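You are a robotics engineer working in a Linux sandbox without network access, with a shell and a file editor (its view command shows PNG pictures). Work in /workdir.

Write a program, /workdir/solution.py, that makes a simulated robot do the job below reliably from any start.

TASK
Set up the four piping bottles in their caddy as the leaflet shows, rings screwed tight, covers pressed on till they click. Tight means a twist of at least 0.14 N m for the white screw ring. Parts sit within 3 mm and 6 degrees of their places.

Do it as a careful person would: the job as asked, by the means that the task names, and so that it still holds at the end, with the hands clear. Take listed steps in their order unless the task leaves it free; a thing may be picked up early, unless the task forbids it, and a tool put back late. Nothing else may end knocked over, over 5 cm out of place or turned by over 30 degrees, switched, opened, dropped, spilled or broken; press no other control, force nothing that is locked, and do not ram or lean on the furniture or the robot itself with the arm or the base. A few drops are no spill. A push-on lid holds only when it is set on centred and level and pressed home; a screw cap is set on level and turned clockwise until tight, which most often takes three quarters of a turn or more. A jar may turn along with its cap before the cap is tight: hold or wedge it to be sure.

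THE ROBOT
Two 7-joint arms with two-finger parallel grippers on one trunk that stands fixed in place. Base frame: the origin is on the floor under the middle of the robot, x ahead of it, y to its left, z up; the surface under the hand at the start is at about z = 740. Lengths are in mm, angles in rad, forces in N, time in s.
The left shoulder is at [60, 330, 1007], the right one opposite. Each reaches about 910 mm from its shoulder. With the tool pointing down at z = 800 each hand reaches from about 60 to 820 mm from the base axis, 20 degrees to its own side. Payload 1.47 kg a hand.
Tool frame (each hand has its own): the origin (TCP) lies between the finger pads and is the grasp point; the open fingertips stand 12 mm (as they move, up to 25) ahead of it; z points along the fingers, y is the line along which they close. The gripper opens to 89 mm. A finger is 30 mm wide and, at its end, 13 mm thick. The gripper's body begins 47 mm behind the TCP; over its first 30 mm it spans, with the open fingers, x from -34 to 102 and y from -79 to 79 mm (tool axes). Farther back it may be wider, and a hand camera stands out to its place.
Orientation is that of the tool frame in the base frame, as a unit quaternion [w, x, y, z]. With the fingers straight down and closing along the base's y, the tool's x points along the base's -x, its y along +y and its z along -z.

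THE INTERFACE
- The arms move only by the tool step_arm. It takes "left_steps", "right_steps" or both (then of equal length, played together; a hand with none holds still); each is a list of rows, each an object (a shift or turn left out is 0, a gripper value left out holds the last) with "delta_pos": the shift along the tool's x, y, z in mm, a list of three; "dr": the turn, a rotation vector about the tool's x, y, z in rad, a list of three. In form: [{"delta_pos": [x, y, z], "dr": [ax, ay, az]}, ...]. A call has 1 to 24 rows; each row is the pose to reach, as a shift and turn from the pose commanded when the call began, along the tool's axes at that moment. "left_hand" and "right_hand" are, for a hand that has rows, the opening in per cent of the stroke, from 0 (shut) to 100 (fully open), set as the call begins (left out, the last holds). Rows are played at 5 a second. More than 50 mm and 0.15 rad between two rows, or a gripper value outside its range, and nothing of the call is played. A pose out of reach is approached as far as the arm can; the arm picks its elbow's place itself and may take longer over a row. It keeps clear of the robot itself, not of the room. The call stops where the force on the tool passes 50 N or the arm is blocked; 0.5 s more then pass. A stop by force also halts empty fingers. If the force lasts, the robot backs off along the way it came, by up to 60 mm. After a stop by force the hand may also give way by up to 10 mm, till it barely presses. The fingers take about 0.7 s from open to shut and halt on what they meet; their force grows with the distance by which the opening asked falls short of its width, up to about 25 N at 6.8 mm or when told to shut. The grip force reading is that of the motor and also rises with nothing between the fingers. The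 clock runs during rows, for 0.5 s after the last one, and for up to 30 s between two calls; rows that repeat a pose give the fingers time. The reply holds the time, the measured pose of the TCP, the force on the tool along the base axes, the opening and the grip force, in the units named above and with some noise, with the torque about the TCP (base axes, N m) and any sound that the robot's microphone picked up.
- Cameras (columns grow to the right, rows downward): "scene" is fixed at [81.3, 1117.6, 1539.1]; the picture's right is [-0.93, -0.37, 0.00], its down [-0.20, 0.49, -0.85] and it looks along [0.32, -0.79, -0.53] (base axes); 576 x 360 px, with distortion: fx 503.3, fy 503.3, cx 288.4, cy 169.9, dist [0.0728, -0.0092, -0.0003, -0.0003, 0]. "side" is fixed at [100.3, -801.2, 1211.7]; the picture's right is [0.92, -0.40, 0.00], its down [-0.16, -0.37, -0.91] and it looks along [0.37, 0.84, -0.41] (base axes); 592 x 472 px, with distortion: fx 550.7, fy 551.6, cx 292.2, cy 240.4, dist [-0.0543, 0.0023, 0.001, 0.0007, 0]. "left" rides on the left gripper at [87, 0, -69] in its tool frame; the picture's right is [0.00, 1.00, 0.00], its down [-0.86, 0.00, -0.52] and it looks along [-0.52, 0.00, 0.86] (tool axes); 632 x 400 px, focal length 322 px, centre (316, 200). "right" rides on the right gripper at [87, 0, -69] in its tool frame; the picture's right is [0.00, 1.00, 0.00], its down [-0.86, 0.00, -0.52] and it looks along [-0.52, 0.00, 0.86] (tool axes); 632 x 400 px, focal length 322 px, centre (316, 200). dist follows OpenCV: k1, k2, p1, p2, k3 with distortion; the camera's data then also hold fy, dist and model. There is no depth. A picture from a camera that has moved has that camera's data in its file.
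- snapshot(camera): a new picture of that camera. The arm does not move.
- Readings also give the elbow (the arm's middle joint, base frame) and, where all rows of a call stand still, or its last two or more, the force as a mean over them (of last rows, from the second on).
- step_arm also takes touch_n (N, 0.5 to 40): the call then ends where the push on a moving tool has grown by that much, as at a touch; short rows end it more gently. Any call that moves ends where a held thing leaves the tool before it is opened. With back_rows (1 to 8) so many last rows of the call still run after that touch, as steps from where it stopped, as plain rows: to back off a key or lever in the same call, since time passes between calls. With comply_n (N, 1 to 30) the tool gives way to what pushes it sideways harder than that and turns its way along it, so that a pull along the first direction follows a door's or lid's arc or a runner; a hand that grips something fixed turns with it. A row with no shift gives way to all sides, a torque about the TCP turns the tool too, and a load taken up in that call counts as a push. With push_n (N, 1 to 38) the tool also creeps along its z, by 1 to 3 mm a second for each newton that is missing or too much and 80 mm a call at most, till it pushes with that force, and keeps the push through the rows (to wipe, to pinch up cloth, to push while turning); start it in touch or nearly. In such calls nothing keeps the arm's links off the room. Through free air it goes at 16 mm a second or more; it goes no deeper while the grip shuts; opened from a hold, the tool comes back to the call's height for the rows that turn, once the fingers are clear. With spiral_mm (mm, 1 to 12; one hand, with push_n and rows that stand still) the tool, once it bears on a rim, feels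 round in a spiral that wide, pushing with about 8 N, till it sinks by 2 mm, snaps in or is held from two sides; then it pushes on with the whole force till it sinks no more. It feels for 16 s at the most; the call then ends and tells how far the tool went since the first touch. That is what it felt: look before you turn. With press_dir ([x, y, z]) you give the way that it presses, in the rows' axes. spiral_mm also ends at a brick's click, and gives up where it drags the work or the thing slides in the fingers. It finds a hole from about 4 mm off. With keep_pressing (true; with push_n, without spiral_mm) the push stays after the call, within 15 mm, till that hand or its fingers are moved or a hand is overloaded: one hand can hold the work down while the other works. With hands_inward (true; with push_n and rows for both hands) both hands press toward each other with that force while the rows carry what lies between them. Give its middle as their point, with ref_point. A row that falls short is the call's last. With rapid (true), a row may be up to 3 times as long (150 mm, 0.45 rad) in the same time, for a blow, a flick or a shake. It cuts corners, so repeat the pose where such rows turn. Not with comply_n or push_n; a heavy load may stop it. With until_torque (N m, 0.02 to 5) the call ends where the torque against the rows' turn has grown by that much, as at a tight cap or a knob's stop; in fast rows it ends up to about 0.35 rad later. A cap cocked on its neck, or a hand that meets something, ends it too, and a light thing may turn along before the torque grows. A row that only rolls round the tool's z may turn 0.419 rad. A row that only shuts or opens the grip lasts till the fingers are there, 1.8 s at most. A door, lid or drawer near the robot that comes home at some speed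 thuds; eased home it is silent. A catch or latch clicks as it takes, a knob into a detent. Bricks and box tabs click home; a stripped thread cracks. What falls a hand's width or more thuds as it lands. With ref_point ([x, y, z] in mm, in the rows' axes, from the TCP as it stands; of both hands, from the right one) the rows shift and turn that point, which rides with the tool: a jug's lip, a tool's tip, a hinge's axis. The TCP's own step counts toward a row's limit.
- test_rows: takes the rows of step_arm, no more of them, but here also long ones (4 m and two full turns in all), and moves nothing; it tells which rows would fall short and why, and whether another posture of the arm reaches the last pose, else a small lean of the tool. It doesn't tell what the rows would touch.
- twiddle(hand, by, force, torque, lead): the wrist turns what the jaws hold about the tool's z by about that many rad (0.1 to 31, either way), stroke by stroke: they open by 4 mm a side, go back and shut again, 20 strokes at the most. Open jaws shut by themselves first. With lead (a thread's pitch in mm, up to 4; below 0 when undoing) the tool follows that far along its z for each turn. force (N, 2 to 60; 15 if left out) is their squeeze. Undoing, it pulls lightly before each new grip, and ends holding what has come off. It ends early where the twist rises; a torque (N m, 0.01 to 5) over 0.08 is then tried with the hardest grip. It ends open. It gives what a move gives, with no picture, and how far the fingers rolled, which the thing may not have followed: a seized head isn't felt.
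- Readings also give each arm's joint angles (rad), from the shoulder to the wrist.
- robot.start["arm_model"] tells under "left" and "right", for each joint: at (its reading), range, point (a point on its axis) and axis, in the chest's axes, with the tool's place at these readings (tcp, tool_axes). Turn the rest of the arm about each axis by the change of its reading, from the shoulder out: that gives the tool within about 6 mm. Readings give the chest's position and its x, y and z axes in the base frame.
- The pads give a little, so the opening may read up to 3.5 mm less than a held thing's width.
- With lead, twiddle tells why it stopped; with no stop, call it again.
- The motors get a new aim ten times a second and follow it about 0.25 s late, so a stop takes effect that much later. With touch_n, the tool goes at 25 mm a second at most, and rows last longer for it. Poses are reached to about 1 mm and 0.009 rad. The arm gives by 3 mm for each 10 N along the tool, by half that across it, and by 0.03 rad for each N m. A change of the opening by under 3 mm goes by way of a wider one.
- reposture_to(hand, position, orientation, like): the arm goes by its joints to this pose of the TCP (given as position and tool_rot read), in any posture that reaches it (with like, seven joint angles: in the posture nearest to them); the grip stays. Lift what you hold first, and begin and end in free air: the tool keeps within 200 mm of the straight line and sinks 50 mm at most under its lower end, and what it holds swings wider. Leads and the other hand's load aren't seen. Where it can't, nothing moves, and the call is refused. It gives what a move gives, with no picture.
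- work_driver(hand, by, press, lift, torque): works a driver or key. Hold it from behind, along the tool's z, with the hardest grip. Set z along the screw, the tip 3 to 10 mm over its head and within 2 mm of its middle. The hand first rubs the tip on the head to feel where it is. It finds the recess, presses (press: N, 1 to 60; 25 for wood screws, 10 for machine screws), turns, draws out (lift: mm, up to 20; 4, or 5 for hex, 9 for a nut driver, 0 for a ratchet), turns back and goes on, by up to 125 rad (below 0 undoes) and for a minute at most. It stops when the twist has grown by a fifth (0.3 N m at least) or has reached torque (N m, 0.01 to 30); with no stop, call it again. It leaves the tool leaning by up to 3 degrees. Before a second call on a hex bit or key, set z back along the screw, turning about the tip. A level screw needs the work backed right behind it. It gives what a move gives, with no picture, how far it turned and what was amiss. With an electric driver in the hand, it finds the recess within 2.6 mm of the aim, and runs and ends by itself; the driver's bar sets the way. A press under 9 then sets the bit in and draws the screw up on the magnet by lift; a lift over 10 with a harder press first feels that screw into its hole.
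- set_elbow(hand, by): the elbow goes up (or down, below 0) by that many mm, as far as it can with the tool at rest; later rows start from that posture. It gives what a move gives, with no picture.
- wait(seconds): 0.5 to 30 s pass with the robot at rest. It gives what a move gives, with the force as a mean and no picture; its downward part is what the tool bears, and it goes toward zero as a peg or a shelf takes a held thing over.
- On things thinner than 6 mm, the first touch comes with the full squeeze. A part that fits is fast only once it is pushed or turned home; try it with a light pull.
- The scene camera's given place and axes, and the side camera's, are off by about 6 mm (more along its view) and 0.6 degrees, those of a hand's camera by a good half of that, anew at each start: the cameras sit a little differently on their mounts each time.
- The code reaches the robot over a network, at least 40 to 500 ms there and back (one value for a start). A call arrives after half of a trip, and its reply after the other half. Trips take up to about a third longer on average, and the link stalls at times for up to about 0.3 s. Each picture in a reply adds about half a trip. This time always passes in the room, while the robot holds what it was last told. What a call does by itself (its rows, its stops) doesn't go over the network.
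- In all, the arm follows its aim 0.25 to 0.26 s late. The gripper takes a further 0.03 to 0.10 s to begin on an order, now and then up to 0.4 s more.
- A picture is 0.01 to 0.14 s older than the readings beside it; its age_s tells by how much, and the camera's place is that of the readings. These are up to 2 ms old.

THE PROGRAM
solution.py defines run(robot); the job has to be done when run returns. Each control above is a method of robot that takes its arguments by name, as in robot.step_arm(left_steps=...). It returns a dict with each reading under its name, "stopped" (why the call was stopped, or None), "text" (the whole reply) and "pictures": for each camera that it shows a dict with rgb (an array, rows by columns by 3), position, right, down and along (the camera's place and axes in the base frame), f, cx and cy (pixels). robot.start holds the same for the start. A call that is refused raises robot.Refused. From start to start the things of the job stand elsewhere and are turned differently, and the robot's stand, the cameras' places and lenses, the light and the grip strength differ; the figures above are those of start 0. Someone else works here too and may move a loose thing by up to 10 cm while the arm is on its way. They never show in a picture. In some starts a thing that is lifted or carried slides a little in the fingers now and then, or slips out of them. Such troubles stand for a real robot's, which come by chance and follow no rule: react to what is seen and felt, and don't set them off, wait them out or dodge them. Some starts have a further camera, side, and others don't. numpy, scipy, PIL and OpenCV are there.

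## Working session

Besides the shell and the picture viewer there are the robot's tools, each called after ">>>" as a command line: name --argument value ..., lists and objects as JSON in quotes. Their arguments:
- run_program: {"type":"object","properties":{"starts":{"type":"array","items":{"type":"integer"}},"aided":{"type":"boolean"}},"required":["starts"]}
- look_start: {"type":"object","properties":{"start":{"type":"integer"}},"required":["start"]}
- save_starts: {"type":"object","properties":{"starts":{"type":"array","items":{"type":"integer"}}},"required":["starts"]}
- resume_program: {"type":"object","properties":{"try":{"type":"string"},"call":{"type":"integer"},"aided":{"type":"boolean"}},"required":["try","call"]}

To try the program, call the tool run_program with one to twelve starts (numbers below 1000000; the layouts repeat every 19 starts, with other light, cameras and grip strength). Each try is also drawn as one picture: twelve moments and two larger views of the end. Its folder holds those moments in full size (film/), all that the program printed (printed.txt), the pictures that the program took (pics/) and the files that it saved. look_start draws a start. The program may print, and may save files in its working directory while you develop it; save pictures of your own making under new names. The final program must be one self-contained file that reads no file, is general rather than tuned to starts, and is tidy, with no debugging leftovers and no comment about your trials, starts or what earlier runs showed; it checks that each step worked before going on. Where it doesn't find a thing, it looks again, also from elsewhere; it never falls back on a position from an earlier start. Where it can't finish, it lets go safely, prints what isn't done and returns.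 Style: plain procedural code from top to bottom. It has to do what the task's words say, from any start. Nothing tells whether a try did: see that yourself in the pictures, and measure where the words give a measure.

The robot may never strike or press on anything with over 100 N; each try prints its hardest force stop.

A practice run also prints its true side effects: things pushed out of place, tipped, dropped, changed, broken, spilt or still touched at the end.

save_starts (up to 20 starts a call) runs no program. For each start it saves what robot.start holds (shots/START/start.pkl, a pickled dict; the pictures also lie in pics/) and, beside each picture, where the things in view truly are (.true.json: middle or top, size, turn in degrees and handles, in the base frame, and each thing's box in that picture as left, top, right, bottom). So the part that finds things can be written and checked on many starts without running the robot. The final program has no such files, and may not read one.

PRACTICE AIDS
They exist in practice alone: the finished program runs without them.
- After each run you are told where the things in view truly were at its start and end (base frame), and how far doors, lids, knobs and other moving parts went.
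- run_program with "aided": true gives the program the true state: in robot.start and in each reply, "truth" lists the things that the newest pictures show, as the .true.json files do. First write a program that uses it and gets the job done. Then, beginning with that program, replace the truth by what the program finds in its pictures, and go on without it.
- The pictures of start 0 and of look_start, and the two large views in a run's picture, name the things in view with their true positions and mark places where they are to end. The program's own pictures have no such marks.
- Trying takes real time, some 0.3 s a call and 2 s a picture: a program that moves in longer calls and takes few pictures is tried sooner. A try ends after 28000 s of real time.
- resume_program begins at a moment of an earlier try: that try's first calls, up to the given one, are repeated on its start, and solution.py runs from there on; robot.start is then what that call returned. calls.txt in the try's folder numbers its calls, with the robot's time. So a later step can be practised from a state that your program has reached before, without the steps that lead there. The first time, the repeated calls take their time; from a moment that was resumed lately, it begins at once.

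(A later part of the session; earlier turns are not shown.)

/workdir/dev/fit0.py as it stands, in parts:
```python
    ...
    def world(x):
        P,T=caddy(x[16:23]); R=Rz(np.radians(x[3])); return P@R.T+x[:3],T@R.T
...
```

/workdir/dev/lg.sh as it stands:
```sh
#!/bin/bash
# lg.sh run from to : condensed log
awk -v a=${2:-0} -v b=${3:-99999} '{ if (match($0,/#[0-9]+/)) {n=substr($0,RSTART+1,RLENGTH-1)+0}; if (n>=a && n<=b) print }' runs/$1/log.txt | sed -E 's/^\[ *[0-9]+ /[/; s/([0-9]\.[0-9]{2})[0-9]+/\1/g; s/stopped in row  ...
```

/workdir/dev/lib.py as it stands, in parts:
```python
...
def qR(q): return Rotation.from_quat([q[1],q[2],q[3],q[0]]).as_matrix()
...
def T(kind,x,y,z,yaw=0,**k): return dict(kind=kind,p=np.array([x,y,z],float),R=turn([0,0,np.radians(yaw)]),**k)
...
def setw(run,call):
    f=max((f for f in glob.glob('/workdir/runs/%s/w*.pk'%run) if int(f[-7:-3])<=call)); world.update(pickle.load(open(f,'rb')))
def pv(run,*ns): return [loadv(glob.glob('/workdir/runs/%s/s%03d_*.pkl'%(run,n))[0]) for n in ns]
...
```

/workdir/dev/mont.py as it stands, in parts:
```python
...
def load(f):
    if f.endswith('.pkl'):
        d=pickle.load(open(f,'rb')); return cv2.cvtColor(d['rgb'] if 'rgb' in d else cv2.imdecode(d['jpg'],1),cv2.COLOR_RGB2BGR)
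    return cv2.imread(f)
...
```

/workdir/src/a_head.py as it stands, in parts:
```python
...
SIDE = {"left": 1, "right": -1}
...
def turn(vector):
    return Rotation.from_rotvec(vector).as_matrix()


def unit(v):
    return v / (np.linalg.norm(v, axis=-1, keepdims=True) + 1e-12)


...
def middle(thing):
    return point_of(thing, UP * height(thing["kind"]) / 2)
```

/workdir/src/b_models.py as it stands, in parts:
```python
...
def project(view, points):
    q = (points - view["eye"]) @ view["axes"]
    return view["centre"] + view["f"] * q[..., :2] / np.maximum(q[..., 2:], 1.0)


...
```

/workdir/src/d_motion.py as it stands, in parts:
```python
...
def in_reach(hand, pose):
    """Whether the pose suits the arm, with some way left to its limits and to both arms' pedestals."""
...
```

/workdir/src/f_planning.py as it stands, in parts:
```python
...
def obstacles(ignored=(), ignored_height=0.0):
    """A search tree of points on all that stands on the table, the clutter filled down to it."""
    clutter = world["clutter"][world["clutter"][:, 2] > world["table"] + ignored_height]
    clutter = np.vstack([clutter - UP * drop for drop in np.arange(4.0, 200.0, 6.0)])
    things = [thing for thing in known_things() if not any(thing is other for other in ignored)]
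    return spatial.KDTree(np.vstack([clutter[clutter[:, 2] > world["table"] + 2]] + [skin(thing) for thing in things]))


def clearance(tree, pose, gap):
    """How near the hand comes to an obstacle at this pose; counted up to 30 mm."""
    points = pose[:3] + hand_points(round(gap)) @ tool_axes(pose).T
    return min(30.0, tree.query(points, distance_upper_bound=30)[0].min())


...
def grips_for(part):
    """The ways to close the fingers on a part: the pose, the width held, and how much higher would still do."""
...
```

```bash
cd /workdir && W=200 dev/lg.sh 021_start84 604 | head -30; sed -n '/^#60[0-9] /,$p' runs/021_start84/moves.txt | cut -c1-260 | head -24; echo ======94; W=200 dev/lg.sh 021_start94 | grep -v -E 'lower|seat |grip |closed' | sed -n '1,200p' | grep -n -A45 'nozzle toffee' | head -70
```

```text
[#605 p164] survey [rU0.74(327,-369,749), cUto0.75(572,-27,756), cUpi0.75(565,-87,756), rU0.72(703,-396,749), rU0.79(558,-353,754), nL0.50(381,-163,747), rU0.59(503,-98,749), cUra0.79(411,-280,760), c
[#607 p164] straighten right [1.22, 0.24, -0.79] [0.95, 0.19, -0.48]
[#613 p166] straighten right [2.34, 0.70, -2.20] [-0.05, -0.37, 0.51]
[#614 p167] round [ 381.2 -163.2 747.3] [nL0.59(382,-163,748), cUra0.77(411,-279,761)]
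[#614 p167] plan None
[#614 p167] ===== nozzle pistachio real 1545 cpu 287
[#617 p167] straighten right [-2.63, -1.13, 2.15] [0.48, 1.06, -0.73]
[#619 p167] straighten right [0.47, 1.08, -0.73] [0.47, 1.08, -0.73]
[#619 p167] cross right [ 716.7 -148.3 940. -1.4 0. ] None
[#620 p167] straighten right [0.47, 1.08, -0.73] [0.47, 1.08, -0.74]
[#622 p167] straighten right [0.47, 1.08, -0.76] [0.47, 1.08, -0.76]
[#624 p167] straighten right [0.47, 1.09, -0.76] [0.47, 1.09, -0.76]
[#624 p167] cross right [ 740.6 -112.2 940. -0.1 -0.2] None
[#624 p167] Traceback (most recent call last):
 File "solution.py", line 1631, in run
 (_MAIN or _run)(robot)
 ~~~~~~~~~~~~~~~^^^^^^^
 File "solution.py", line 1564, in run
 do_job(robot)
 ~~~~~~^^^^^^^
 File "solution.py", line 1553, in do_job
 set_up(robot, kind, flavour)
 ~~~~~~^^^^^^^^^^^^^^^^^^^^^^
 File "solution.py", line 1445, in set_up
 part = find(robot, kind, flavour, failed)
 File "solution.py", line 961, in find
 look_round(robot, spots[-1])
 ~~~~~~~~~~^^^^^^^^^^^^^^^^^^
 File "solution.py", line 933, in look_round
 take_stock(views, (point[0] - 130, point[0] + 130, point[1] - 130, point[1] + 130), 15)
#600 p161 [ 1285] step_arm right [ 414.2 -469.8  982.4] F [0.3, 0.1, 0.3] gap 88.8 {'right_hand': 100.0} ['hardest press of base, trunk or arm so far: 59 N', 'stops so far: 1']
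#602 p162 [ 1287] step_arm right [ 524.4 -446.5  985.7] F [-0.1, -0.1, 0.1] gap 88.8 {'right_hand': 100.0} ['hardest press of base, trunk or arm so far: 59 N', 'stops so far: 1']
#604 p163 [ 1290] step_arm right [ 613.1 -427.4  985.4] F [0.6, 0.1, -0.9] gap 88.8 {'right_hand': 100.0} ['hardest press of base, trunk or arm so far: 59 N', 'stops so far: 1']
#606 p164 [ 1324] step_arm right [ 373.1 -143.3  939.5] F [0.5, 0.5, 1.1] gap 88.8 {'right_hand': 100.0} ['hardest press of base, trunk or arm so far: 59 N', 'stops so far: 1']
#607 p164 [ 1325] reposture_to right [ 373.2 -143.2  939.9] F [0.8, -0.4, -0.1] gap 88.8 {'hand': 'right', 'position': [373.1, -143.3, 939.5], 'orientation': [0.002, 0.551, 0.834, -0.001], 'like': [0.5406720138784296, 0.0, 0.0, 1.906, -2.95, -1.073, 1.511]} ['
#609 p165 [ 1329] step_arm right [ 398.8 -162.9  939.6] F [-0.3, -0.3, 0.2] gap 88.8 {'right_hand': 100.0} ['hardest press of base, trunk or arm so far: 59 N', 'stops so far: 1']
#611 p166 [ 1333] step_arm right [ 307.5 -179.4  941.2] F [0.4, 0.6, 0.3] gap 88.8 {'right_hand': 100.0} ['hardest press of base, trunk or arm so far: 59 N', 'stops so far: 1']
#612 p166 [ 1334] step_arm right [ 307.6 -179.3  985.3] F [0.0, 0.8, 0.2] gap 88.8 {} ['hardest press of base, trunk or arm so far: 59 N', 'stops so far: 1']
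#613 p166 [ 1339] reposture_to right [ 307.2 -179.8  985. ] F [-0.3, 0.3, 0.2] gap 88.8 {'hand': 'right', 'position': [307.6, -179.3, 985.3], 'orientation': [0.123, -0.106, 0.987, 0.012], 'like': [0.6324275993401218, 0.0, 0.0, 2.44, -2.433, -1.007, -0.482]} ['
#615 p167 [ 1345] step_arm right [ 583.9 -159.7  954.5] F [0.5, 0.2, 0.1] gap 88.8 {'right_hand': 100.0} ['right hand out of reach, approached as far as the arm can: row 11 (row 11: joint 6 at its end (1 is at the shoulder); short by 24.0 mm and 0.087 rad)', '
#616 p167 [ 1346] step_arm right [ 581.9 -159.9  966.2] F [-0.1, 0.4, 0.4] gap 88.8 {} ['right hand out of reach, approached as far as the arm can: row 1 (row 1: joint 6 at its end (1 is at the shoulder); short by 11.0 mm and 0.017 rad)', 'hardest press of bas
#617 p167 [ 1354] reposture_to right [ 581.5 -159.4  966.1] F [0.5, -0.6, 0.1] gap 88.8 {'hand': 'right', 'position': [581.9, -159.9, 966.2], 'orientation': [0.04, 0.436, 0.899, -0.013], 'like': [0.34933012674910185, 0.0, 0.0, 0.471, -2.339, -1.674, 1.011]} ['
#618 p167 [ 1355] step_arm right [ 582.8 -160.4  965.3] F [0.3, -0.5, -0.2] gap 88.8 {'right_hand': 100.0} ['right hand out of reach, approached as far as the arm can: row 1 (row 1: joint 6 at its end (1 is at the shoulder); short by 27.0 mm and 0.105 rad)', '
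#619 p167 [ 1356] reposture_to right [ 582.8 -160.4  965.2] F [0.5, -0.2, -0.1] gap 88.8 {'hand': 'right', 'position': [582.8, -160.4, 965.3], 'orientation': [0.042, 0.439, 0.897, -0.013], 'like': [0.3508642409268651, 0.0, 0.0, 0.463, -2.569, -1.646, 1.072]} [
#620 p167 [ 1358] reposture_to right [ 582.7 -160.4  965.2] F [-0.1, 0.2, 0.3] gap 88.8 {'hand': 'right', 'position': [582.8, -160.4, 965.2], 'orientation': [0.042, 0.439, 0.897, -0.013], 'like': [0.3508642409268651, 0.0, 0.0, 0.463, -2.569, -1.646, 1.072]} ['
#621 p167 [ 1359] step_arm right [ 583.7 -160.7  964.3] F [0.7, 0.0, 0.2] gap 88.8 {'right_hand': 100.0} ['right hand out of reach, approached as far as the arm can: row 1 (row 1: joint 6 at its end (1 is at the shoulder); short by 20.0 mm and 0.087 rad)', 'ha
#622 p167 [ 1360] reposture_to right [ 583.8 -160.4  964.4] F [0.4, -0.4, -0.1] gap 88.8 {'hand': 'right', 'position': [583.7, -160.7, 964.3], 'orientation': [0.043, 0.435, 0.899, -0.012], 'like': [0.3500892938746381, 0.0, 0.0, 0.461, -2.545, -1.646, 1.056]} [
#623 p167 [ 1362] step_arm right [ 584.5 -160.1  963.3] F [-0.5, 0.3, -0.3] gap 88.8 {'right_hand': 100.0} ['right hand out of reach, approached as far as the arm can: row 1 (row 1: joint 6 at its end (1 is at the shoulder); short by 20.0 mm and 0.087 rad)', '
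#624 p167 [ 1363] reposture_to right [ 584.4 -160.   963.4] F [-0.4, 0.0, 0.4] gap 88.8 {'hand': 'right', 'position': [584.5, -160.1, 963.3], 'orientation': [0.043, 0.431, 0.901, -0.011], 'like': [0.35016505996764824, 0.0, 0.0, 0.45, -2.541, -1.648, 1.051]} ['
======94
62:[#356 p92] ===== nozzle toffee real 750 cpu 103
63-[#362 p95] round [ 229.1 -380.7 755.2] [rU0.65(254,-481,749), nU0.50(229,-381,755)]
64-[#362 p95] plan (right, array([ 229.3, -380.7, 769.5, 300. , 0. ]), 43.5, 19.5, False, room 30.0)
65-[#367 p96] hover nU0.50(229,-381,755) shift [0.1 0.1 0. ] match 0.58
66:[#368 p96] ===== nozzle toffee real 774 cpu 106
67-[#370 p96] straighten right [0.86, -1.63, -0.68] [-0.22, -1.17, -0.04]
68-[#376 p99] round [ 229.3 -380.7 755.3] [rU0.66(254,-481,749), nU0.50(229,-381,755)]
69-[#376 p99] plan (right, array([ 229.2, -380.8, 769.5, 330. , 0. ]), 43.5, 19.5, False, room 30.0)
70-[#381 p100] hover nU0.50(229,-381,755) shift [-0.1 0.3 -0. ] match 0.48
71:[#383 p100] ===== nozzle toffee real 799 cpu 108
72-[#385 p100] straighten right [0.76, -1.69, -0.83] [0.15, -1.25, -0.44]
73-[#391 p103] round [ 229.2 -380.8 755.3] [rU0.67(254,-481,748), nU0.49(229,-381,755)]
74-[#391 p103] plan (right, array([ 229.1, -381. , 768.7, 270. , 0. ]), 43.5, 19.5, False, room 20.4)
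75-[#396 p104] hover nU0.49(229,-381,755) shift [0.1 0.4 0.1] match 0.47
76:[#397 p104] ===== nozzle toffee real 823 cpu 110
77-[#399 p104] straighten right [0.88, -1.64, -0.68] [-0.26, -1.17, -0.01]
78-[#405 p107] round [ 727.6 -253.6 756.2] []
79-[#413 p110] round [256.9 572.9 756.6] []
80-[#441 p122] straighten right [0.09, -0.09, 0.72] [0.76, -0.06, 0.07]
81-[#458 p130] straighten right [0.07, -0.53, -0.65] [-0.24, -0.45, -0.39]
82-[#465 p134] survey [cUto0.79(597,-398,756), cUch0.69(226,-186,756), cUpi0.75(592,-181,756), rU0.65(597,-267,749), rU0.64(592,-104,749), cUra0.67(534,-114,756), rU0.58(446,-116,749), rU0.66(254,-481,74
83-[#471 p137] round [ 229.5 -381.5 754.9] [rU0.65(254,-481,749), nU0.50(229,-381,755)]
84-[#471 p137] plan (right, array([ 229.4, -380.6, 769.3, 240. , 0. ]), 43.5, 19.5, False, room 16.4)
85-[#476 p138] hover nU0.50(229,-381,755) shift [-0.1 0.1 0. ] match 0.49
86:[#477 p138] ===== nozzle toffee real 1017 cpu 172
87-[#479 p138] straighten right [0.86, -1.63, -0.68] [-0.26, -1.17, -0.01]
88-[#483 p140] round [766.1 -69.9 757.8] []
89-[#491 p143] round [247.3 453. 747.6] []
90-[#499 p146] round [ 497.9 -556.1 748.3] [nL0.27(385,-554,746)]
91-[#505 p149] round [ 317.6 -553.6 745.4] [nL0.27(278,-558,747), rU0.70(254,-481,749)]
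92-[#511 p152] round [ 277.5 -558. 747.1] [nL0.27(277,-558,748), rU0.72(254,-480,749)]
93-[#513 p152] straighten right [-0.20, 0.94, 0.82] [0.16, 0.81, 0.00]
94-[#518 p155] round [ 764.5 -225.1 754.5] []
95-[#569 p179] survey [cUto0.78(597,-398,756), cUch0.69(226,-186,756), cUpi0.75(592,-181,756), rU0.64(597,-268,749), rU0.64(592,-104,749), cUra0.67(534,-114,756), rU0.60(446,-116,749), nU0.47(230,-381,75
96-[#575 p182] round [ 229.7 -381.4 754.9] [nU0.49(229,-381,754), rU0.66(254,-481,749)]
97-[#575 p182] plan (right, array([ 229.3, -381.2, 768.3, 180. , 0. ]), 43.5, 19.5, False, room 18.7)
98-[#581 p183] hover nU0.49(229,-381,754) shift [-0.5 0.2 0.1] match 0.39
99:[#583 p183] ===== nozzle toffee real 1278 cpu 239
100-[#585 p183] straighten right [0.90, -1.60, -0.63] [-0.28, -1.16, 0.00]
101-[#592 p186] round [247.4 452.9 748.5] []
102-[#598 p188] round [769.1 -69.9 758.2] []
103-[#600 p188] straighten right [0.31, 0.15, -0.78] [-0.29, 0.11, -0.15]
104-[#605 p191] round [ 497.8 -555.7 749.2] []
105-[#611 p194] round [ 276.4 -561.8 748.3] [nL0.27(277,-557,748), rU0.72(254,-481,749)]
106-[#640 p206] straighten right [0.21, -0.09, 0.6] [0.78, -0.07, 0.04]
107-[#657 p214] straighten right [0.07, -0.51, -0.66] [-0.37, -0.41, -0.28]
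108-[#664 p218] survey [cUto0.77(597,-398,757), cUch0.69(226,-186,756), cUpi0.75(592,-181,756), rU0.65(597,-267,749), rU0.63(592,-104,749), cUra0.67(534,-114,757), rU0.58(446,-116,749), nU0.42(230,-381,75
109-[#670 p221] round [ 229.5 -381.4 755.5] [nU0.50(229,-381,755), rU0.66(254,-481,749)]
110-[#670 p221] plan (right, array([ 229.1, -380.9, 769. , 210. , 0. ]), 43.5, 19.5, False, room 16.0)
111-[#675 p222] hover nU0.50(229,-381,755) shift [-0.4 0.2 0.1] match 0.41
112:[#677 p222] ===== nozzle toffee real 1498 cpu 309
113-[#679 p222] straighten right [0.82, -1.61, -0.67] [-0.26, -1.18, -0.01]
114-[#683 p224] round [770.1 -70.1 757.3] []
115-[#691 p227] round [247.1 453.4 748.5] []
116-[#699 p230] round [ 488.7 -552.4 745.7] [nL0.29(487,-552,744)]
117-[#705 p233] round [ 276.2 -560. 747.1] [nL0.25(277,-559,748), rU0.71(254,-481,749)]
118-[#709 p233] straighten left [0.00, -0.45, -0.67] [-0.45, -0.36, -0.29]
119-[#735 p245] straighten right [0.05, -0.10, 0.74] [0.64, -0.08, 0.18]
120-[#758 p257] survey [cUto0.78(597,-398,757), cUch0.69(226,-186,756), cUpi0.75(592,-181,756), rU0.65(597,-267,749), rU0.63(591,-104,749), cUra0.66(534,-114,757), rU0.61(446,-116,749), nU0.46(230,-381,75
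121-[#764 p260] round [ 229.7 -381.3 755.6] [nU0.50(229,-381,755), rU0.66(254,-481,749)]
122-[#764 p260] plan (right, array([ 229.2, -380.9, 768.9, 300. , 0. ]), 43.5, 19.5, False, room 30.0)
123-[#769 p261] hover nU0.50(229,-381,755) shift [ 0.2 -0. 0. ] match 0.56
124:[#771 p261] ===== nozzle toffee real 1702 cpu 378
125-[#773 p261] straighten right [0.87, -1.59, -0.63] [-0.21, -1.16, -0.05]
126-[#780 p264] round [247.2 453. 747.7] []
127-[#788 p267] round [ 486.9 -553. 743. ] [nL0.28(488,-552,740)]
128-[#792 p269] round [768.9 -70.3 759.1] []
129-[#798 p272] round [ 276.5 -562.8 747.5] [nL0.26(277,-558,748), rU0.71(253,-481,749)]
130-[#806 p274] straighten left [-0.18, 0.21, 0.66] [0.33, 0.16, 0.11]
131-[#807 p275] round [644.5 100.2 749. ] []
```

```bash
cd /workdir && sed -n '/^#363 /,/^#383 /p' runs/021_start94/moves.txt | cut -c1-330; echo; grep -h -E 'hardest press' runs/021_start84/moves.txt | head -2 | cut -c1-400; grep -n -B3 -m1 'hardest press' runs/021_start84/moves.txt | cut -c1-400; python3 - <<'E'
import pickle,json
s=pickle.load(open('/workdir/shots/'+sorted(__import__('os').listdir('/workdir/shots'))[0]+'/start.pkl','rb'))
print(s.keys())
print(json.dumps(s['arm_model'],default=str)[:3500])
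E
```

```text
#363 p95 [  685] step_arm right [ 279.5 -321.8  960.8] F [-0.2, 0.1, 0.3] gap 88.9 {} []
#364 p95 [  688] step_arm right [ 229.  -380.7  957.9] F [0.6, 0.2, 0.2] gap 43.6 {'right_hand': 48.93138357705286} []
#365 p95 [  693] step_arm right [ 230.2 -382.   850.8] F [0.0, -0.4, 0.9] gap 43.6 {'touch_n': 4.0} []
#366 p95 [  696] step_arm right [ 229.1 -380.1  819.3] F [-0.3, 0.6, 0.1] gap 43.6 {'touch_n': 4.0} []
#368 p96 [  699] step_arm right [ 229.9 -380.4  798.7] F [0.7, 0.0, -0.4] gap 43.6 {'touch_n': 3.0, 'right_hand': 48.93138357705286} ["right hand out of reach, approached as far as the arm can: row 9 (row 9: the arm would meet the robot's body; short by 5.0 mm and 0.0 rad)"]
#369 p96 [  700] step_arm right [ 230.2 -381.   940.3] F [0.0, 0.0, -0.6] gap 43.6 {} []
#370 p96 [  702] reposture_to right [ 230.5 -380.9  940.1] F [0.1, -0.1, 0.7] gap 43.6 {'hand': 'right', 'position': [230.2, -381.0, 940.3], 'orientation': [0.002, 0.5, 0.866, -0.001], 'like': [-0.2868562813822892, 0.0, 0.0, 2.827, -0.724, 1.878, -1.433]} []
#371 p96 [  704] step_arm right [ 234.5 -364.6  939.9] F [0.0, 0.4, 0.3] gap 88.9 {'right_hand': 100.0} []
#373 p97 [  708] step_arm right [ 243.3 -395.5  940.4] F [0.3, -0.6, -0.2] gap 88.9 {'right_hand': 100.0} []
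#375 p98 [  710] step_arm right [ 279.6 -322.7  939.4] F [-1.2, -0.4, 0.5] gap 88.9 {'right_hand': 100.0} []
#377 p99 [  713] step_arm right [ 279.6 -321.9  960.6] F [0.5, -0.2, 0.5] gap 88.9 {} []
#378 p99 [  714] step_arm right [ 229.7 -381.9  959.3] F [0.2, -0.6, 0.2] gap 43.0 {'right_hand': 48.93138357705286} []
#379 p99 [  719] step_arm right [ 228.8 -380.5  850.1] F [0.4, 0.0, 0.0] gap 43.0 {'touch_n': 4.0} []
#380 p99 [  722] step_arm right [ 229.3 -379.3  819.9] F [-0.4, -0.7, -0.7] gap 43.0 {'touch_n': 4.0} []
#382 p100 [  724] step_arm right [ 229.  -380.3  820. ] F [-0.1, 0.0, 0.3] gap 43.0 {} []
#383 p100 [  727] step_arm right [ 229.2 -380.1  795.4] F [0.9, 0.4, -0.1] gap 43.0 {'touch_n': 3.0, 'right_hand': 48.93138357705286} ["right hand out of reach, approached as far as the arm can: row 10 (row 10: the arm would meet the robot's body; short by 6.0 mm and 0.0 rad)"]

#453 p123 [ 1004] step_arm right [ 539.1 -278.1  784.6] F [1.4, -0.3, -0.5] gap 21.3 {'touch_n': 2.5} ['the right wrist leant on something, up to 62 N', 'hardest press of base, trunk or arm so far: 59 N', 'stops so far: 1', 'stopped in row 10 (right hand): the arm was blocked (hand on something']
#454 p123 [ 1006] step_arm right [ 533.3 -262.5  960.4] F [-0.2, -0.4, -0.4] gap 21.3 {} ['hardest press of base, trunk or arm so far: 59 N', 'stops so far: 1']
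301-#450 p123 [  994] step_arm right [ 534.5 -263.2  960.2] F [-0.3, -0.1, -0.4] gap 21.3 {} []
302-#451 p123 [  997] step_arm right [ 533.  -262.6  840.5] F [0.4, 0.2, 0.7] gap 21.3 {} []
303-#452 p123 [ 1000] step_arm right [ 533.2 -264.5  779.3] F [-0.4, -0.9, -0.5] gap 21.3 {'touch_n': 4.0} []
304:#453 p123 [ 1004] step_arm right [ 539.1 -278.1  784.6] F [1.4, -0.3, -0.5] gap 21.3 {'touch_n': 2.5} ['the right wrist leant on something, up to 62 N', 'hardest press of base, trunk or arm so far: 59 N', 'stops so far: 1', 'stopped in row 10 (right hand): the arm was blocked (hand on something']
dict_keys(['stopped', 'text', 'clock', 'left_position', 'left_tool_rot', 'left_ft_force', 'left_wrist_torque', 'left_finger_gap', 'left_gripper_force', 'left_joint angles', 'left_elbow', 'right_position', 'right_tool_rot', 'right_ft_force', 'right_wrist_torque', 'right_finger_gap', 'right_gripper_force', 'right_joint angles', 'right_elbow', 'chest position', 'chest axes', 'pictures', 'arm_model'])
{"left": {"at": [1.21039, -0.61052, -0.71576, 2.22477, -0.39043, 1.41494, -2.4864], "range": [[-3.05433, 3.05433], [-2.02458, 2.05949], [-3.05433, 3.05433], [-0.05236, 3.15905], [-3.05433, 3.05433], [-1.65806, 3.10669], [-3.05433, 3.05433]], "point": [[60.0, 330.0, 0.0], [60.0, 330.0, 0.0], [0.8, 487.2, 240.1], [44.5, 468.9, 262.8], [339.5, 279.4, 280.4], [339.5, 279.4, 280.4], [399.8, 233.1, 183.4]], "axis": [[0.0, 0.0, -1.0], [0.9358, 0.3527, 0.0], [0.2022, -0.5364, -0.8194], [0.5166, 0.7692, -0.3761], [-0.7833, 0.6019, 0.1552], [0.6093, 0.793, -0.0001], [0.0, 0.0001, 1.0]], "slides": [false, false, false, false, false, false, false], "tcp": [399.8, 233.1, 33.6], "tool_axes": [[-1.0, 0.0, 0.0], [0.0, 1.0, -0.0001], [0.0, -0.0001, -1.0]]}, "right": {"at": [1.14179, -0.28571, -0.61366, 1.98322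, -0.16546, 1.39644, -2.56494], "range": [[-3.05433, 3.05433], [-2.02458, 2.05949], [-3.05433, 3.05433], [-0.05236, 3.15905], [-3.05433, 3.05433], [-1.65806, 3.10669], [-3.05433, 3.05433]], "point": [[60.0, -330.0, 0.0], [60.0, -330.0, 0.0], [25.7, -405.1, 281.1], [70.3, -380.2, 293.2], [371.1, -199.8, 309.0], [371.1, -199.8, 309.0], [434.9, -158.4, 212.0]], "axis": [[0.0, 0.0, 1.0], [-0.9094, 0.4159, 0.0], [-0.1172, -0.2563, 0.9595], [-0.5137, 0.8425, 0.1623], [0.8256, 0.5368, -0.1736], [-0.5451, 0.8384, 0.0], [0.0, 0.0, -1.0]], "slides": [false, false, false, false, false, false, false], "tcp": [434.9, -158.4, 62.2], "tool_axes": [[-1.0, 0.0001, 0.0], [0.0001, 1.0, 0.0], [0.0, 0.0, -1.0]]}}
```

```bash
cd /workdir && W=190 dev/lg.sh 021_start90 | grep -A32 'nozzle chocolate' | head -60;  W=190 dev/lg.sh 021_start90 | grep -A45 -m1 'cover toffee'; grep -n -E 'held thing|thud|leant' runs/021_start90/moves.txt | cut -c1-260 | head
```

```text
[#239 p69] ===== nozzle chocolate real 538 cpu 74
[#246 p72] round [ 419.4 -315.6 760.2] [nU0.49(419,-316,760), nL0.50(452,-363,753)]
[#246 p72] plan (right, array([ 419.4, -315.6, 774. , 300. , 0. ]), 43.5, 19.5, False, room 28.1)
[#250 p72] lower right left 0.2 None [-0.6, -0.3, 1.3]
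[#251 p73] hover nU0.49(419,-316,760) shift [-0.1 0.2 -0. ] match 0.55
[#253 p73] lower right left -0.8 None [-1.0, -1.2, -0.6]
[#256 p73] closed 18.6 22.8 [-0.2 0.2 -0.6] [0.3, -0.6, 0.3]
[#261 p73] straighten right [0.19, 0.25, 1.04] [0.88, 0.12, 0.27]
[#262 p74] seat bottle [-0.2 -1.1 -0. ] 0.52
[#263 p74] lower right left -0.6 None [0.1, 0.6, -0.3]
[#264 p75] grip 0.55 [-0.8 0.4 29. ] was [-0.1 0. 29.4] axis [ 3.9 -1.2 -99.9] was [ -0.4 -0.2 -100. ]
[#264 p75] seat bottle [ 0.5 -0.1 0. ] 0.47
[#268 p75] lower right left 5.0 TOUCH [-0.8, 0.1, -0.4]
[#271 p76] seated nozzle [-0.1 -0.2 -1.5] 0.63
[#271 p76] ===== nozzle raspberry real 602 cpu 77
[#277 p79] round [ 570.9 -323.5 756.2] [nU0.50(571,-324,755), nL0.55(451,-363,752)]
[#277 p79] plan (right, array([ 571.4, -323.6, 769.3, 345. , 0. ]), 43.5, 19.5, False, room 19.1)
[#281 p79] lower right left 0.1 None [-0.2, 0.5, -0.4]
[#282 p80] hover nU0.50(571,-324,755) shift [-0.4 1.1 -0. ] match 0.00
[#282 p80] ===== nozzle raspberry real 629 cpu 80
[#289 p83] round [ 571.4 -323.6 755.2] [nL0.54(451,-363,752), nU0.47(650,-319,756)]
[#295 p86] round [ 649.8 -318.6 755.6] [nU0.52(649,-318,755)]
[#295 p86] plan (right, array([ 649.4, -318.1, 769.3, 300. , 0. ]), 43.5, 19.5, False, room 30.0)
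[#299 p86] lower right left -1.0 None [0.5, 0.0, -0.3]
[#300 p87] hover nU0.52(649,-318,755) shift [ 0.1 -0.1 0. ] match 0.47
[#303 p87] lower right left -0.6 None [-0.3, -0.4, -1.5]
[#307 p87] closed 18.4 23.1 [0.1 0.5 0.6] [-0.3, -0.2, 0.4]
[#311 p88] seat bottle [ 0.2 -0.8 -0. ] 0.57
[#312 p88] lower right left -0.6 None [0.3, 0.8, -0.4]
[#313 p89] grip 0.60 [ 0. 0.3 30.7] was [-0.3 0. 30.5] axis [ -4.1 -0.6 -99.9] was [ -0.1 -0.2 -100. ]
[#313 p89] seat bottle [ 0. -0. -0.] 0.52
[#317 p89] lower right left 4.8 TOUCH [-0.1, -0.7, -1.0]
[#320 p90] seated nozzle [-0.1 -0.4 -1.7] 0.66
[#701 p140] ===== cover toffee real 2057 cpu 136
[#703 p140] straighten right [2.01, 0.53, -1.38] [1.44, 0.19, -0.54]
[#706 p140] straighten right [1.84, 0.51, -2.52] [-0.87, -0.44, 0.31]
[#711 p143] round [ 239.8 -420.3 756.1] [cUto0.77(241,-419,756), cUch0.72(296,-444,756)]
[#711 p143] plan (right, array([ 240.9, -419.4, 775.1, 300. , 0. ]), 48.0, 24.0, False, room 21.5)
[#715 p143] lower right left 0.1 None [0.1, 0.4, -0.5]
[#716 p144] hover cUto0.77(241,-419,756) shift [0.5 0.1 0.2] match 0.82
[#723 p144] lower right left 0.0 None [1.1, 0.5, 1.0]
[#725 p144] closed 24.1 22.8 [-0.3 -0.4 -0.6] [0.4, 0.2, -0.6]
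[#729 p144] straighten right [-1.75, -1.07, 2.20] [-1.86, -1.05, 2.56]
[#731 p144] straighten right [-1.86, -1.06, 2.55] [-1.86, -1.05, 2.57]
[#731 p144] cross right [275. 209.1 960. -0. -0. ] None
[#732 p145] grip 0.70 [ 0.7 0.1 34.8] was [ 0.4 -0.1 35.2] axis [ -0. 0.5 -100. ] was [ -0.5 0.3 -100. ]
[#733 p145] put down [450.7 225.1 778.9 20.5 -0. ] right hand would fall short: row 1, 2, 3, 4, 5, 6, 7, 8, 9, 10 (row 1: joint 6 at its end (1 is at the shoulder); short by 21.0 mm and 0.05
[#734 p145] put down [475.7 200.1 778.9 17.6 -0. ] right hand would fall short: row 1, 2, 3, 4, 5, 6, 7, 8, 9, 10 (row 1: joint 6 at its end (1 is at the shoulder); short by 22.0 mm and 0.05
[#735 p145] put down [500.7 175. 778.9 14.6 -0. ] right hand would fall short: row 1, 2, 3, 4, 5, 6, 7, 8, 9, 10 (row 1: joint 6 at its end (1 is at the shoulder); short by 25.0 mm and 0.03 
[#736 p145] put down [525.7 150. 778.9 11.5 -0. ] right hand would fall short: row 1, 2, 3, 4, 5, 6, 7, 8, 9, 10 (row 1: joint 6 at its end (1 is at the shoulder); short by 22.0 mm and 0.03 
[#737 p145] put down [450.7 200.1 778.9 19.3 -0. ] right hand would fall short: row 1, 2, 3, 4, 5, 6, 7, 8, 9, 10 (row 1: joint 6 at its end (1 is at the shoulder); short by 19.0 mm and 0.05
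[#738 p145] put down [475.7 175. 778.9 16.2 -0. ] right hand would fall short: row 1, 2, 3, 4, 5, 6, 7, 8, 9, 10 (row 1: joint 6 at its end (1 is at the shoulder); short by 18.0 mm and 0.03 
[#739 p145] put down [500.7 150. 778.9 13.1 -0. ] right hand would fall short: row 1, 2, 3, 4, 5, 6, 7, 8, 9, 10 (row 1: joint 6 at its end (1 is at the shoulder); short by 20.0 mm and 0.03 
[#740 p145] put down [450.7 175.1 778.9 17.9 -0. ] right hand would fall short: row 1, 2, 3, 4, 5, 6, 7, 8, 9, 10 (row 1: joint 6 at its end (1 is at the shoulder); short by 19.0 mm and 0.03
[#741 p145] put down [475.7 150. 778.9 14.8 -0. ] right hand would fall short: row 1, 2, 3, 4, 5, 6, 7, 8, 9, 10 (row 1: joint 6 at its end (1 is at the shoulder); short by 18.0 mm and 0.03 
[#742 p145] put down [500.7 125. 778.9 11.6 -0. ] right hand would fall short: row 1, 2, 3, 4, 5, 6, 7, 8, 9, 10 (row 1: joint 6 at its end (1 is at the shoulder); short by 20.0 mm and 0.03 
[#743 p145] put down [450.7 150. 778.9 16.5 -0. ] right hand would fall short: row 1, 2, 3, 4, 5, 6, 7, 8, 9, 10 (row 1: joint 6 at its end (1 is at the shoulder); short by 12.0 mm and 0.03 
[#744 p145] put down [475.7 125. 778.9 13.3 -0. ] right hand would fall short: row 1, 2, 3, 4, 5, 6, 7, 8, 9, 10 (row 1: joint 6 at its end (1 is at the shoulder); short by 10.0 mm and 0.01 
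[#745 p145] put down [450.7 125. 778.9 15. -0. ] right hand would fall short: row 1, 2, 3, 4, 5, 6, 7, 8, 9, 10 (row 1: joint 6 at its end (1 is at the shoulder); short by 12.0 mm and 0.01 r
[#746 p145] put down [450.7 100. 778.9 13.4 -0. ] right hand would fall short: row 3, 4, 5, 6, 7, 8, 9, 10 (row 3: joint 6 at its end (1 is at the shoulder); short by 25.0 mm and 0.03 rad; a
[#747 p145] put down [525.7 125. 778.9 10. -0. ] right hand would fall short: row 1, 2, 3, 4, 5, 6, 7, 8, 9, 10 (row 1: joint 6 at its end (1 is at the shoulder); short by 22.0 mm and 0.01 r
[#748 p145] put down [425.7 175.1 778.9 19.8 -0. ] right hand would fall short: row 1, 2, 3, 4, 5, 6, 7, 8, 9, 10 (row 1: joint 6 at its end (1 is at the shoulder); short by 15.0 mm and 0.03
[#749 p145] put down [525.7 99.9 778.9 8.4 -0. ] right hand would fall short: row 1, 2, 3, 4, 5, 6, 7, 8, 9, 10 (row 1: joint 6 at its end (1 is at the shoulder); short by 12.0 mm and 0.01 r
[#750 p145] put down [425.7 100. 778.9 15.3 -0. ] right hand would fall short: row 5, 6, 7, 8, 9 (row 5: joint 6 at its end (1 is at the shoulder); short by 20.0 mm and 0.05 rad; another pos
[#751 p145] put down [425.3 99.3 778.9 -53.5 -0. ] right hand would fall short: row 4, 5, 6, 7, 8, 9 (row 4: joint 6 at its end (1 is at the shoulder); short by 10.0 mm and 0.05 rad; another
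[#752 p145] put down [450.3 99.3 778.9 -55.3 -0. ] right hand would fall short: row 3, 4, 5, 6, 7, 8, 9, 10 (row 3: joint 6 at its end (1 is at the shoulder); short by 25.0 mm and 0.10 rad; 
[#753 p145] put down [450.5 100. 779. 13.4 -0.7] right hand would fall short: row 3, 4, 5, 6, 7, 8, 9, 10 (row 3: joint 6 at its end (1 is at the shoulder); short by 25.0 mm and 0.03 rad; an
[#754 p145] put down [450.5 125. 779. 15. -0.7] right hand would fall short: row 1, 2, 3, 4, 5, 6, 7, 8, 9, 10 (row 1: joint 6 at its end (1 is at the shoulder); short by 12.0 mm and 0.01 ra
[#755 p145] put down [475.5 125. 779. 13.3 -0.7] right hand would fall short: row 1, 2, 3, 4, 5, 6, 7, 8, 9, 10 (row 1: joint 6 at its end (1 is at the shoulder); short by 10.0 mm and 0.01 r
[#756 p145] put down [450.5 150. 779. 16.5 -0.7] right hand would fall short: row 1, 2, 3, 4, 5, 6, 7, 8, 9, 10 (row 1: joint 6 at its end (1 is at the shoulder); short by 12.0 mm and 0.01 r
[#757 p145] put down [500.5 124.9 779. 11.6 -0.7] right hand would fall short: row 1, 2, 3, 4, 5, 6, 7, 8, 9, 10 (row 1: joint 6 at its end (1 is at the shoulder); short by 20.0 mm and 0.03 
[#758 p145] put down [475.5 150. 779. 14.8 -0.7] right hand would fall short: row 1, 2, 3, 4, 5, 6, 7, 8, 9, 10 (row 1: joint 6 at its end (1 is at the shoulder); short by 18.0 mm and 0.03 r
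[#759 p145] put down [450.5 175. 779. 17.9 -0.7] right hand would fall short: row 1, 2, 3, 4, 5, 6, 7, 8, 9, 10 (row 1: joint 6 at its end (1 is at the shoulder); short by 19.0 mm and 0.03 r
[#760 p145] put down [500.5 150. 779. 13.1 -0.7] right hand would fall short: row 1, 2, 3, 4, 5, 6, 7, 8, 9, 10 (row 1: joint 6 at its end (1 is at the shoulder); short by 20.0 mm and 0.03 r
[#761 p145] put down [475.5 175. 779. 16.2 -0.7] right hand would fall short: row 1, 2, 3, 4, 5, 6, 7, 8, 9, 10 (row 1: joint 6 at its end (1 is at the shoulder); short by 18.0 mm and 0.03 r
[#762 p145] put down [450.5 200. 779. 19.3 -0.7] right hand would fall short: row 1, 2, 3, 4, 5, 6, 7, 8, 9, 10 (row 1: joint 6 at its end (1 is at the shoulder); short by 19.0 mm and 0.05 r
[#763 p145] put down [525.5 149.9 779. 11.5 -0.7] right hand would fall short: row 1, 2, 3, 4, 5, 6, 7, 8, 9, 10 (row 1: joint 6 at its end (1 is at the shoulder); short by 22.0 mm and 0.03 
[#764 p145] put down [500.5 175. 779. 14.6 -0.7] right hand would fall short: row 1, 2, 3, 4, 5, 6, 7, 8, 9, 10 (row 1: joint 6 at its end (1 is at the shoulder); short by 25.0 mm and 0.03 r
[#765 p145] put down [475.5 200. 779. 17.6 -0.7] right hand would fall short: row 1, 2, 3, 4, 5, 6, 7, 8, 9, 10 (row 1: joint 6 at its end (1 is at the shoulder); short by 22.0 mm and 0.05 r
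260:#356 p95 [  690] step_arm right [ 490.  -105.2  783.4] F [-0.5, 0.0, -0.2] gap 18.5 {'touch_n': 2.5} ['the right wrist leant on something, up to 59 N', 'hardest press of base, trunk or arm so far: 58 N', 'stops so far: 1', 'stopped in row 11 (right hand): 
264:#361 p95 [  699] step_arm right [ 409.3 -288.7  781.5] F [0.4, 0.7, -0.4] gap 18.5 {'touch_n': 4.0} ['the right forearm leant on something, up to 46 N', 'hardest press of base, trunk or arm so far: 58 N', 'stops so far: 1']
265:#362 p95 [  701] step_arm right [ 408.2 -290.3  778.2] F [-0.7, -0.5, 0.6] gap 18.5 {'touch_n': 2.5} ['the right forearm leant on something, up to 58 N', 'hardest press of base, trunk or arm so far: 58 N', 'stops so far: 2', 'stopped in row 6 (right hand):
266:#363 p95 [  703] step_arm right [ 408.6 -291.2  777.7] F [-0.2, -0.7, 0.1] gap 39.7 {'right_hand': 44.43194600674915} ['the right forearm leant on something, up to 18 N', 'hardest press of base, trunk or arm so far: 58 N', 'stops so far: 2']
267:#364 p95 [  704] step_arm right [ 397.6 -299.   784.3] F [-0.3, 0.2, -0.9] gap 39.7 {} ['the right forearm leant on something, up to 15 N', 'hardest press of base, trunk or arm so far: 58 N', 'stops so far: 2']
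334:#483 p107 [  878] step_arm right [375.6 121.1 864.9] F [0.3, 0.8, 0.6] gap 48.8 {} ['heard: thud', 'hardest press of base, trunk or arm so far: 58 N', 'stops so far: 2']
```

```bash
cd /workdir && cat dev/mont.py; python3 - <<'E'
exec(open('dev/lib.py').read())
setw('021_start84',89)
vs=pv('021_start84',35,36,37)
n=[t for t in world['things'] if t['kind']=='nozzle' and abs(middle(t)[1]+163)<10][0]
print(middle(n),n['R'][:,2])
c=world['clutter']; near=c[np.linalg.norm((c-middle(n))[:,:2],axis=1)<80]; print(len(near), near.min(0) if len(near) else 0, near.max(0) if len(near) else 0)
ims=[]
for v in vs:
    im=np.ascontiguousarray(v['rgb'][...,::-1]).copy()
    for p in project(v,near): cv2.circle(im,tuple(np.round(p).astype(int).tolist()),1,(0,0,255),-1)
    ims.append(im)
ims.append(cv2.resize(cv2.imread('start0/pics/000_scene.png'),(632,400)))
cv2.imwrite('/tmp/m1.png',np.vstack([np.hstack(ims[:2]),np.hstack(ims[2:])]))
tree=obstacles([n])
for pose,w,s in grips_for(n): print(pose,[round(clearance(tree,pose,w+8),1)],[in_reach(h,pose) for h in SIDE])
E
grep -h -E 'held thing left' runs/0{1,2}*/moves.txt | cut -c1-120 | head -30
```

```text
import sys,pickle,cv2,numpy as np,glob,os
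def load(f):
    if f.endswith('.pkl'):
        d=pickle.load(open(f,'rb')); return cv2.cvtColor(d['rgb'] if 'rgb' in d else cv2.imdecode(d['jpg'],1),cv2.COLOR_RGB2BGR)
    return cv2.imread(f)
def mont(ims,cols,out='/tmp/m1.png'):
    H=max(i.shape[0] for i in ims); W=max(i.shape[1] for i in ims)
    ims=[cv2.copyMakeBorder(i,0,H-i.shape[0],0,W-i.shape[1],0) for i in ims]
    while len(ims)%cols: ims.append(ims[0]*0)
    cv2.imwrite(out,np.vstack([np.hstack(ims[i:i+cols]) for i in range(0,len(ims),cols)]))
if __name__=='__main__':
    cols=int(sys.argv[1]); sc=float(sys.argv[2]); crop=sys.argv[3]
    ims=[]
    for f in sys.argv[4:]:
        im=load(f)
        if crop!='-':
            x0,y0,x1,y1=map(int,crop.split(',')); im=im[y0:y1,x0:x1]
        im=cv2.resize(im,None,fx=sc,fy=sc,interpolation=cv2.INTER_CUBIC if sc>1 else cv2.INTER_AREA)
        cv2.putText(im,os.path.basename(f)[:-4],(4,14),0,0.5,(0,0,255),1); ims.append(im)
    mont(ims,cols)
[ 381.47 -162.72  747.38] [ 0.85 -0.49 -0.18]
438 [ 306. -238.  744.] [ 460. -108.  856.]
[ 382.88 -163.53  766.38   -0.52    0.  ] [np.float64(1.5)] [np.True_, np.True_]
[ 379.79 -161.75  769.22   -0.52   -0.24] [np.float64(0.9)] [np.True_, np.True_]
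[ 385.97 -165.31  769.22   -0.52    0.24] [np.float64(1.7)] [np.True_, np.True_]
[ 381.32 -162.63  767.99   -0.52   -0.12] [np.float64(1.0)] [np.True_, np.True_]
[ 384.43 -164.42  767.99   -0.52    0.12] [np.float64(1.0)] [np.True_, np.True_]
[ 382.88 -163.53  766.38    2.62    0.  ] [np.float64(1.5)] [np.True_, np.True_]
[ 385.97 -165.31  769.22    2.62   -0.24] [np.float64(1.7)] [np.True_, np.True_]
[ 379.79 -161.75  769.22    2.62    0.24] [np.float64(1.4)] [np.True_, np.True_]
[ 384.43 -164.42  767.99    2.62   -0.12] [np.float64(1.9)] [np.True_, np.True_]
[ 381.32 -162.63  767.99    2.62    0.12] [np.float64(1.0)] [np.True_, np.True_]
#1064 p206 [ 1465] step_arm left [543.9 -56.2 978.3] F [-0.5, 0.0, 0.6] gap 0.0 {} ['left hand out of reach, approached 
#768 p164 [ 1684] step_arm right [503.8 168.2 958.7] F [-1.7, 2.0, -2.2] gap 0.1 {} ['heard: thud, thud', 'stopped in ro
#92 p38 [  202] step_arm right [ 545.8 -109.8  984.4] F [-1.1, 0.2, 0.5] gap 0.0 {} ['heard: thud', 'stopped in row 8 (r
#330 p86 [  724] step_arm right [ 605.9 -451.8  772.6] F [-0.1, -0.5, 0.1] gap 0.2 {'right_hand': 0.0} ['stopped in row 
#348 p90 [  772] step_arm left [ 400.4 -173.1  780.2] F [0.5, -0.7, 0.6] gap 0.0 {'left_hand': 0.0} ['stopped in row 5 (
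#407 p102 [  913] step_arm right [ 589.6 -459.3  780.8] F [0.2, 0.7, 1.0] gap 0.1 {} ['stopped in row 1 (right hand): th
#621 p145 [ 1492] step_arm right [591.1   6.1 945.9] F [0.7, 0.6, 1.4] gap 0.3 {} ['stopped in row 9 (right hand): the h
#196 p61 [  412] step_arm left [389.5 117.6 983.8] F [-1.7, -3.9, 0.3] gap 0.0 {} ['heard: thud', 'stopped in row 8 (lef
```

View /tmp/m1.png

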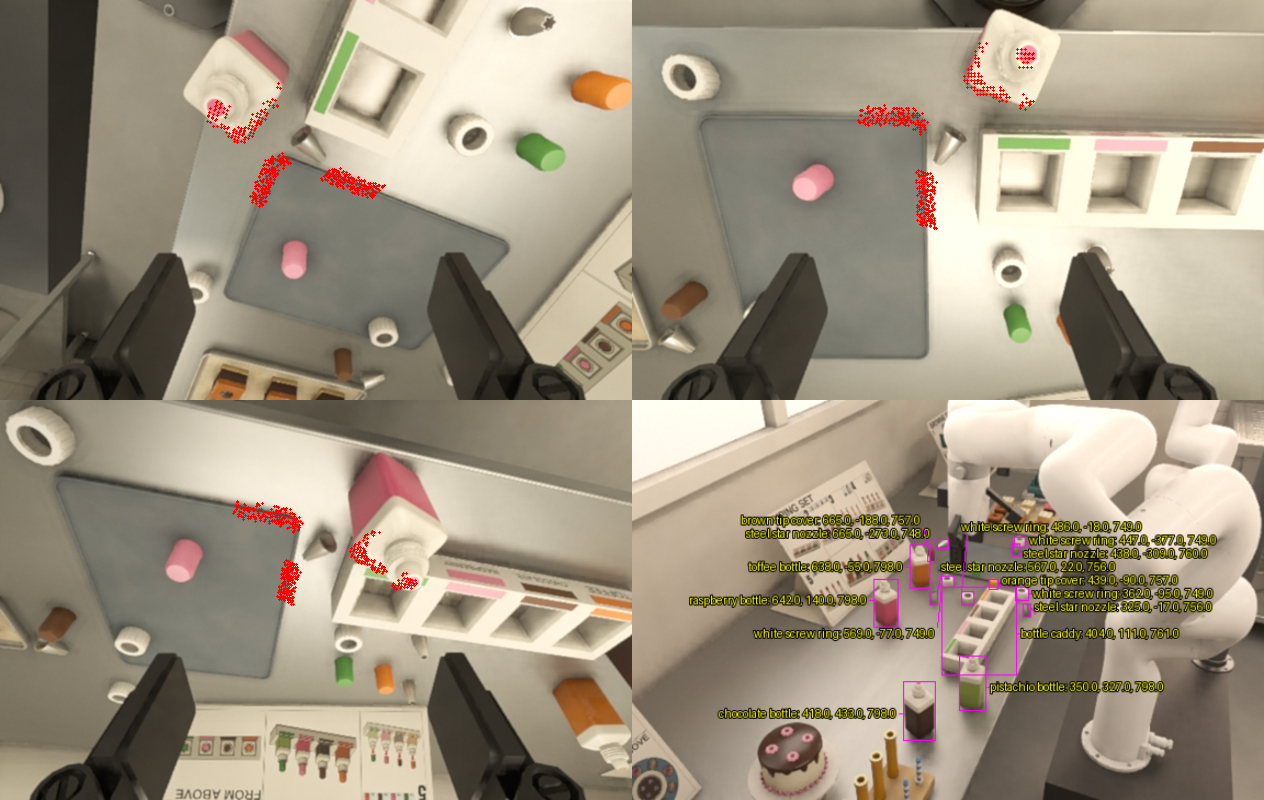

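```bash
cd /workdir && cat > dev/kin.py <<'E'
def fk(model,q):
    R,t=np.eye(3),np.zeros(3); pts=[];axs=[]
    for at,p,a,qq in zip(model['at'],model['point'],model['axis'],q):
        p,a=np.array(p,float),unit(np.array(a,float))
        pts.append(R@p+t); axs.append(R@a)
        r=turn(a*(qq-at)); t=t+R@(p-r@p); R=R@r
    return np.array(pts),np.array(axs),R@model['tcp']+t,R@np.array(model['tool_axes']).T
E
python3 - <<'E'
exec(open('dev/lib.py').read()); exec(open('dev/kin.py').read())
ss=[pickle.load(open(f,'rb')) for f in sorted(glob.glob('shots/*/start.pkl'))]
print(len(ss), np.array([s['chest position'] for s in ss]).T, np.array([s['arm_model']['left']['point'][0] for s in ss]).std(0))
m=ss[0]['arm_model']
for h in SIDE:
    p,a,t,R=fk(m[h],np.zeros(7)); print(h); print(np.hstack([p,a])); print(t); print(R)
# check on readings
errs=[]
for f in glob.glob('runs/021_start90/s*.pkl')[:60]:
    r=pickle.load(open(f,'rb'))['read']
    for h in SIDE:
        p,a,t,R=fk(m[h],r[h+'_joint angles']); errs.append([*(t+r['chest position']-r[h+'_position']),Rotation.from_matrix(R.T@qR(r[h+'_tool_rot'])).magnitude()*100,*(p[3]+r['chest position']-r[h+'_elbow'])])
print(np.abs(errs).max(0),np.mean(errs,0))
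E
```

```text
19 [[  -0.    -0.1   -0.     0.1   -0.    -0.    -0.     0.2    0.1   -0.2    0.1   -0.1   -0.     0.2   -0.1    0.1    0.1   -0.1   -0.2]
 [   0.1   -0.    -0.1   -0.    -0.1   -0.    -0.1   -0.     0.1    0.1    0.    -0.1   -0.1   -0.2    0.    -0.1    0.2   -0.    -0. ]
 [1007.1 1007.1 1007.1 1006.9 1006.9 1007.1 1007.  1007.  1007.  1006.8 1007.  1006.9 1007.1 1007.2 1007.1 1007.  1006.9 1007.1 1007. ]] [0. 0. 0.]
left
[[ 60.   330.     0.     0.     0.    -1.  ]
 [ 60.   330.     0.    -0.     1.     0.  ]
 [ 60.02 330.05 293.03  -0.     0.    -1.  ]
 [112.55 330.   292.97   0.     1.    -0.  ]
 [ 35.16 330.02 635.4   -0.    -0.    -1.  ]
 [ 35.16 330.02 635.4    0.     1.    -0.  ]
 [-40.84 330.07 732.41  -0.    -0.    -1.  ]]
[-40.82 330.07 882.21]
[[-1. -0.  0.]
 [ 0. -1.  0.]
 [ 0.  0.  1.]]
right
[[  60.   -330.      0.      0.      0.      1.  ]
 [  60.   -330.      0.     -0.      1.      0.  ]
 [  60.01 -330.04  292.97    0.     -0.      1.  ]
 [ 112.5  -330.01  292.97   -0.      1.      0.  ]
 [  35.08 -329.99  635.44    0.     -0.      1.  ]
 [  35.08 -329.99  635.44    0.      1.      0.  ]
 [ -40.98 -330.06  732.43   -0.     -0.      1.  ]]
[ -40.98 -330.07  882.23]
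[[-1. -0. -0.]
 [ 0. -1. -0.]
 [-0. -0.  1.]]
[0.62 1.09 1.07 0.39 4.75 4.2  3.24] [-0.03  0.16 -0.33  0.18  0.04  0.06 -0.04]
```

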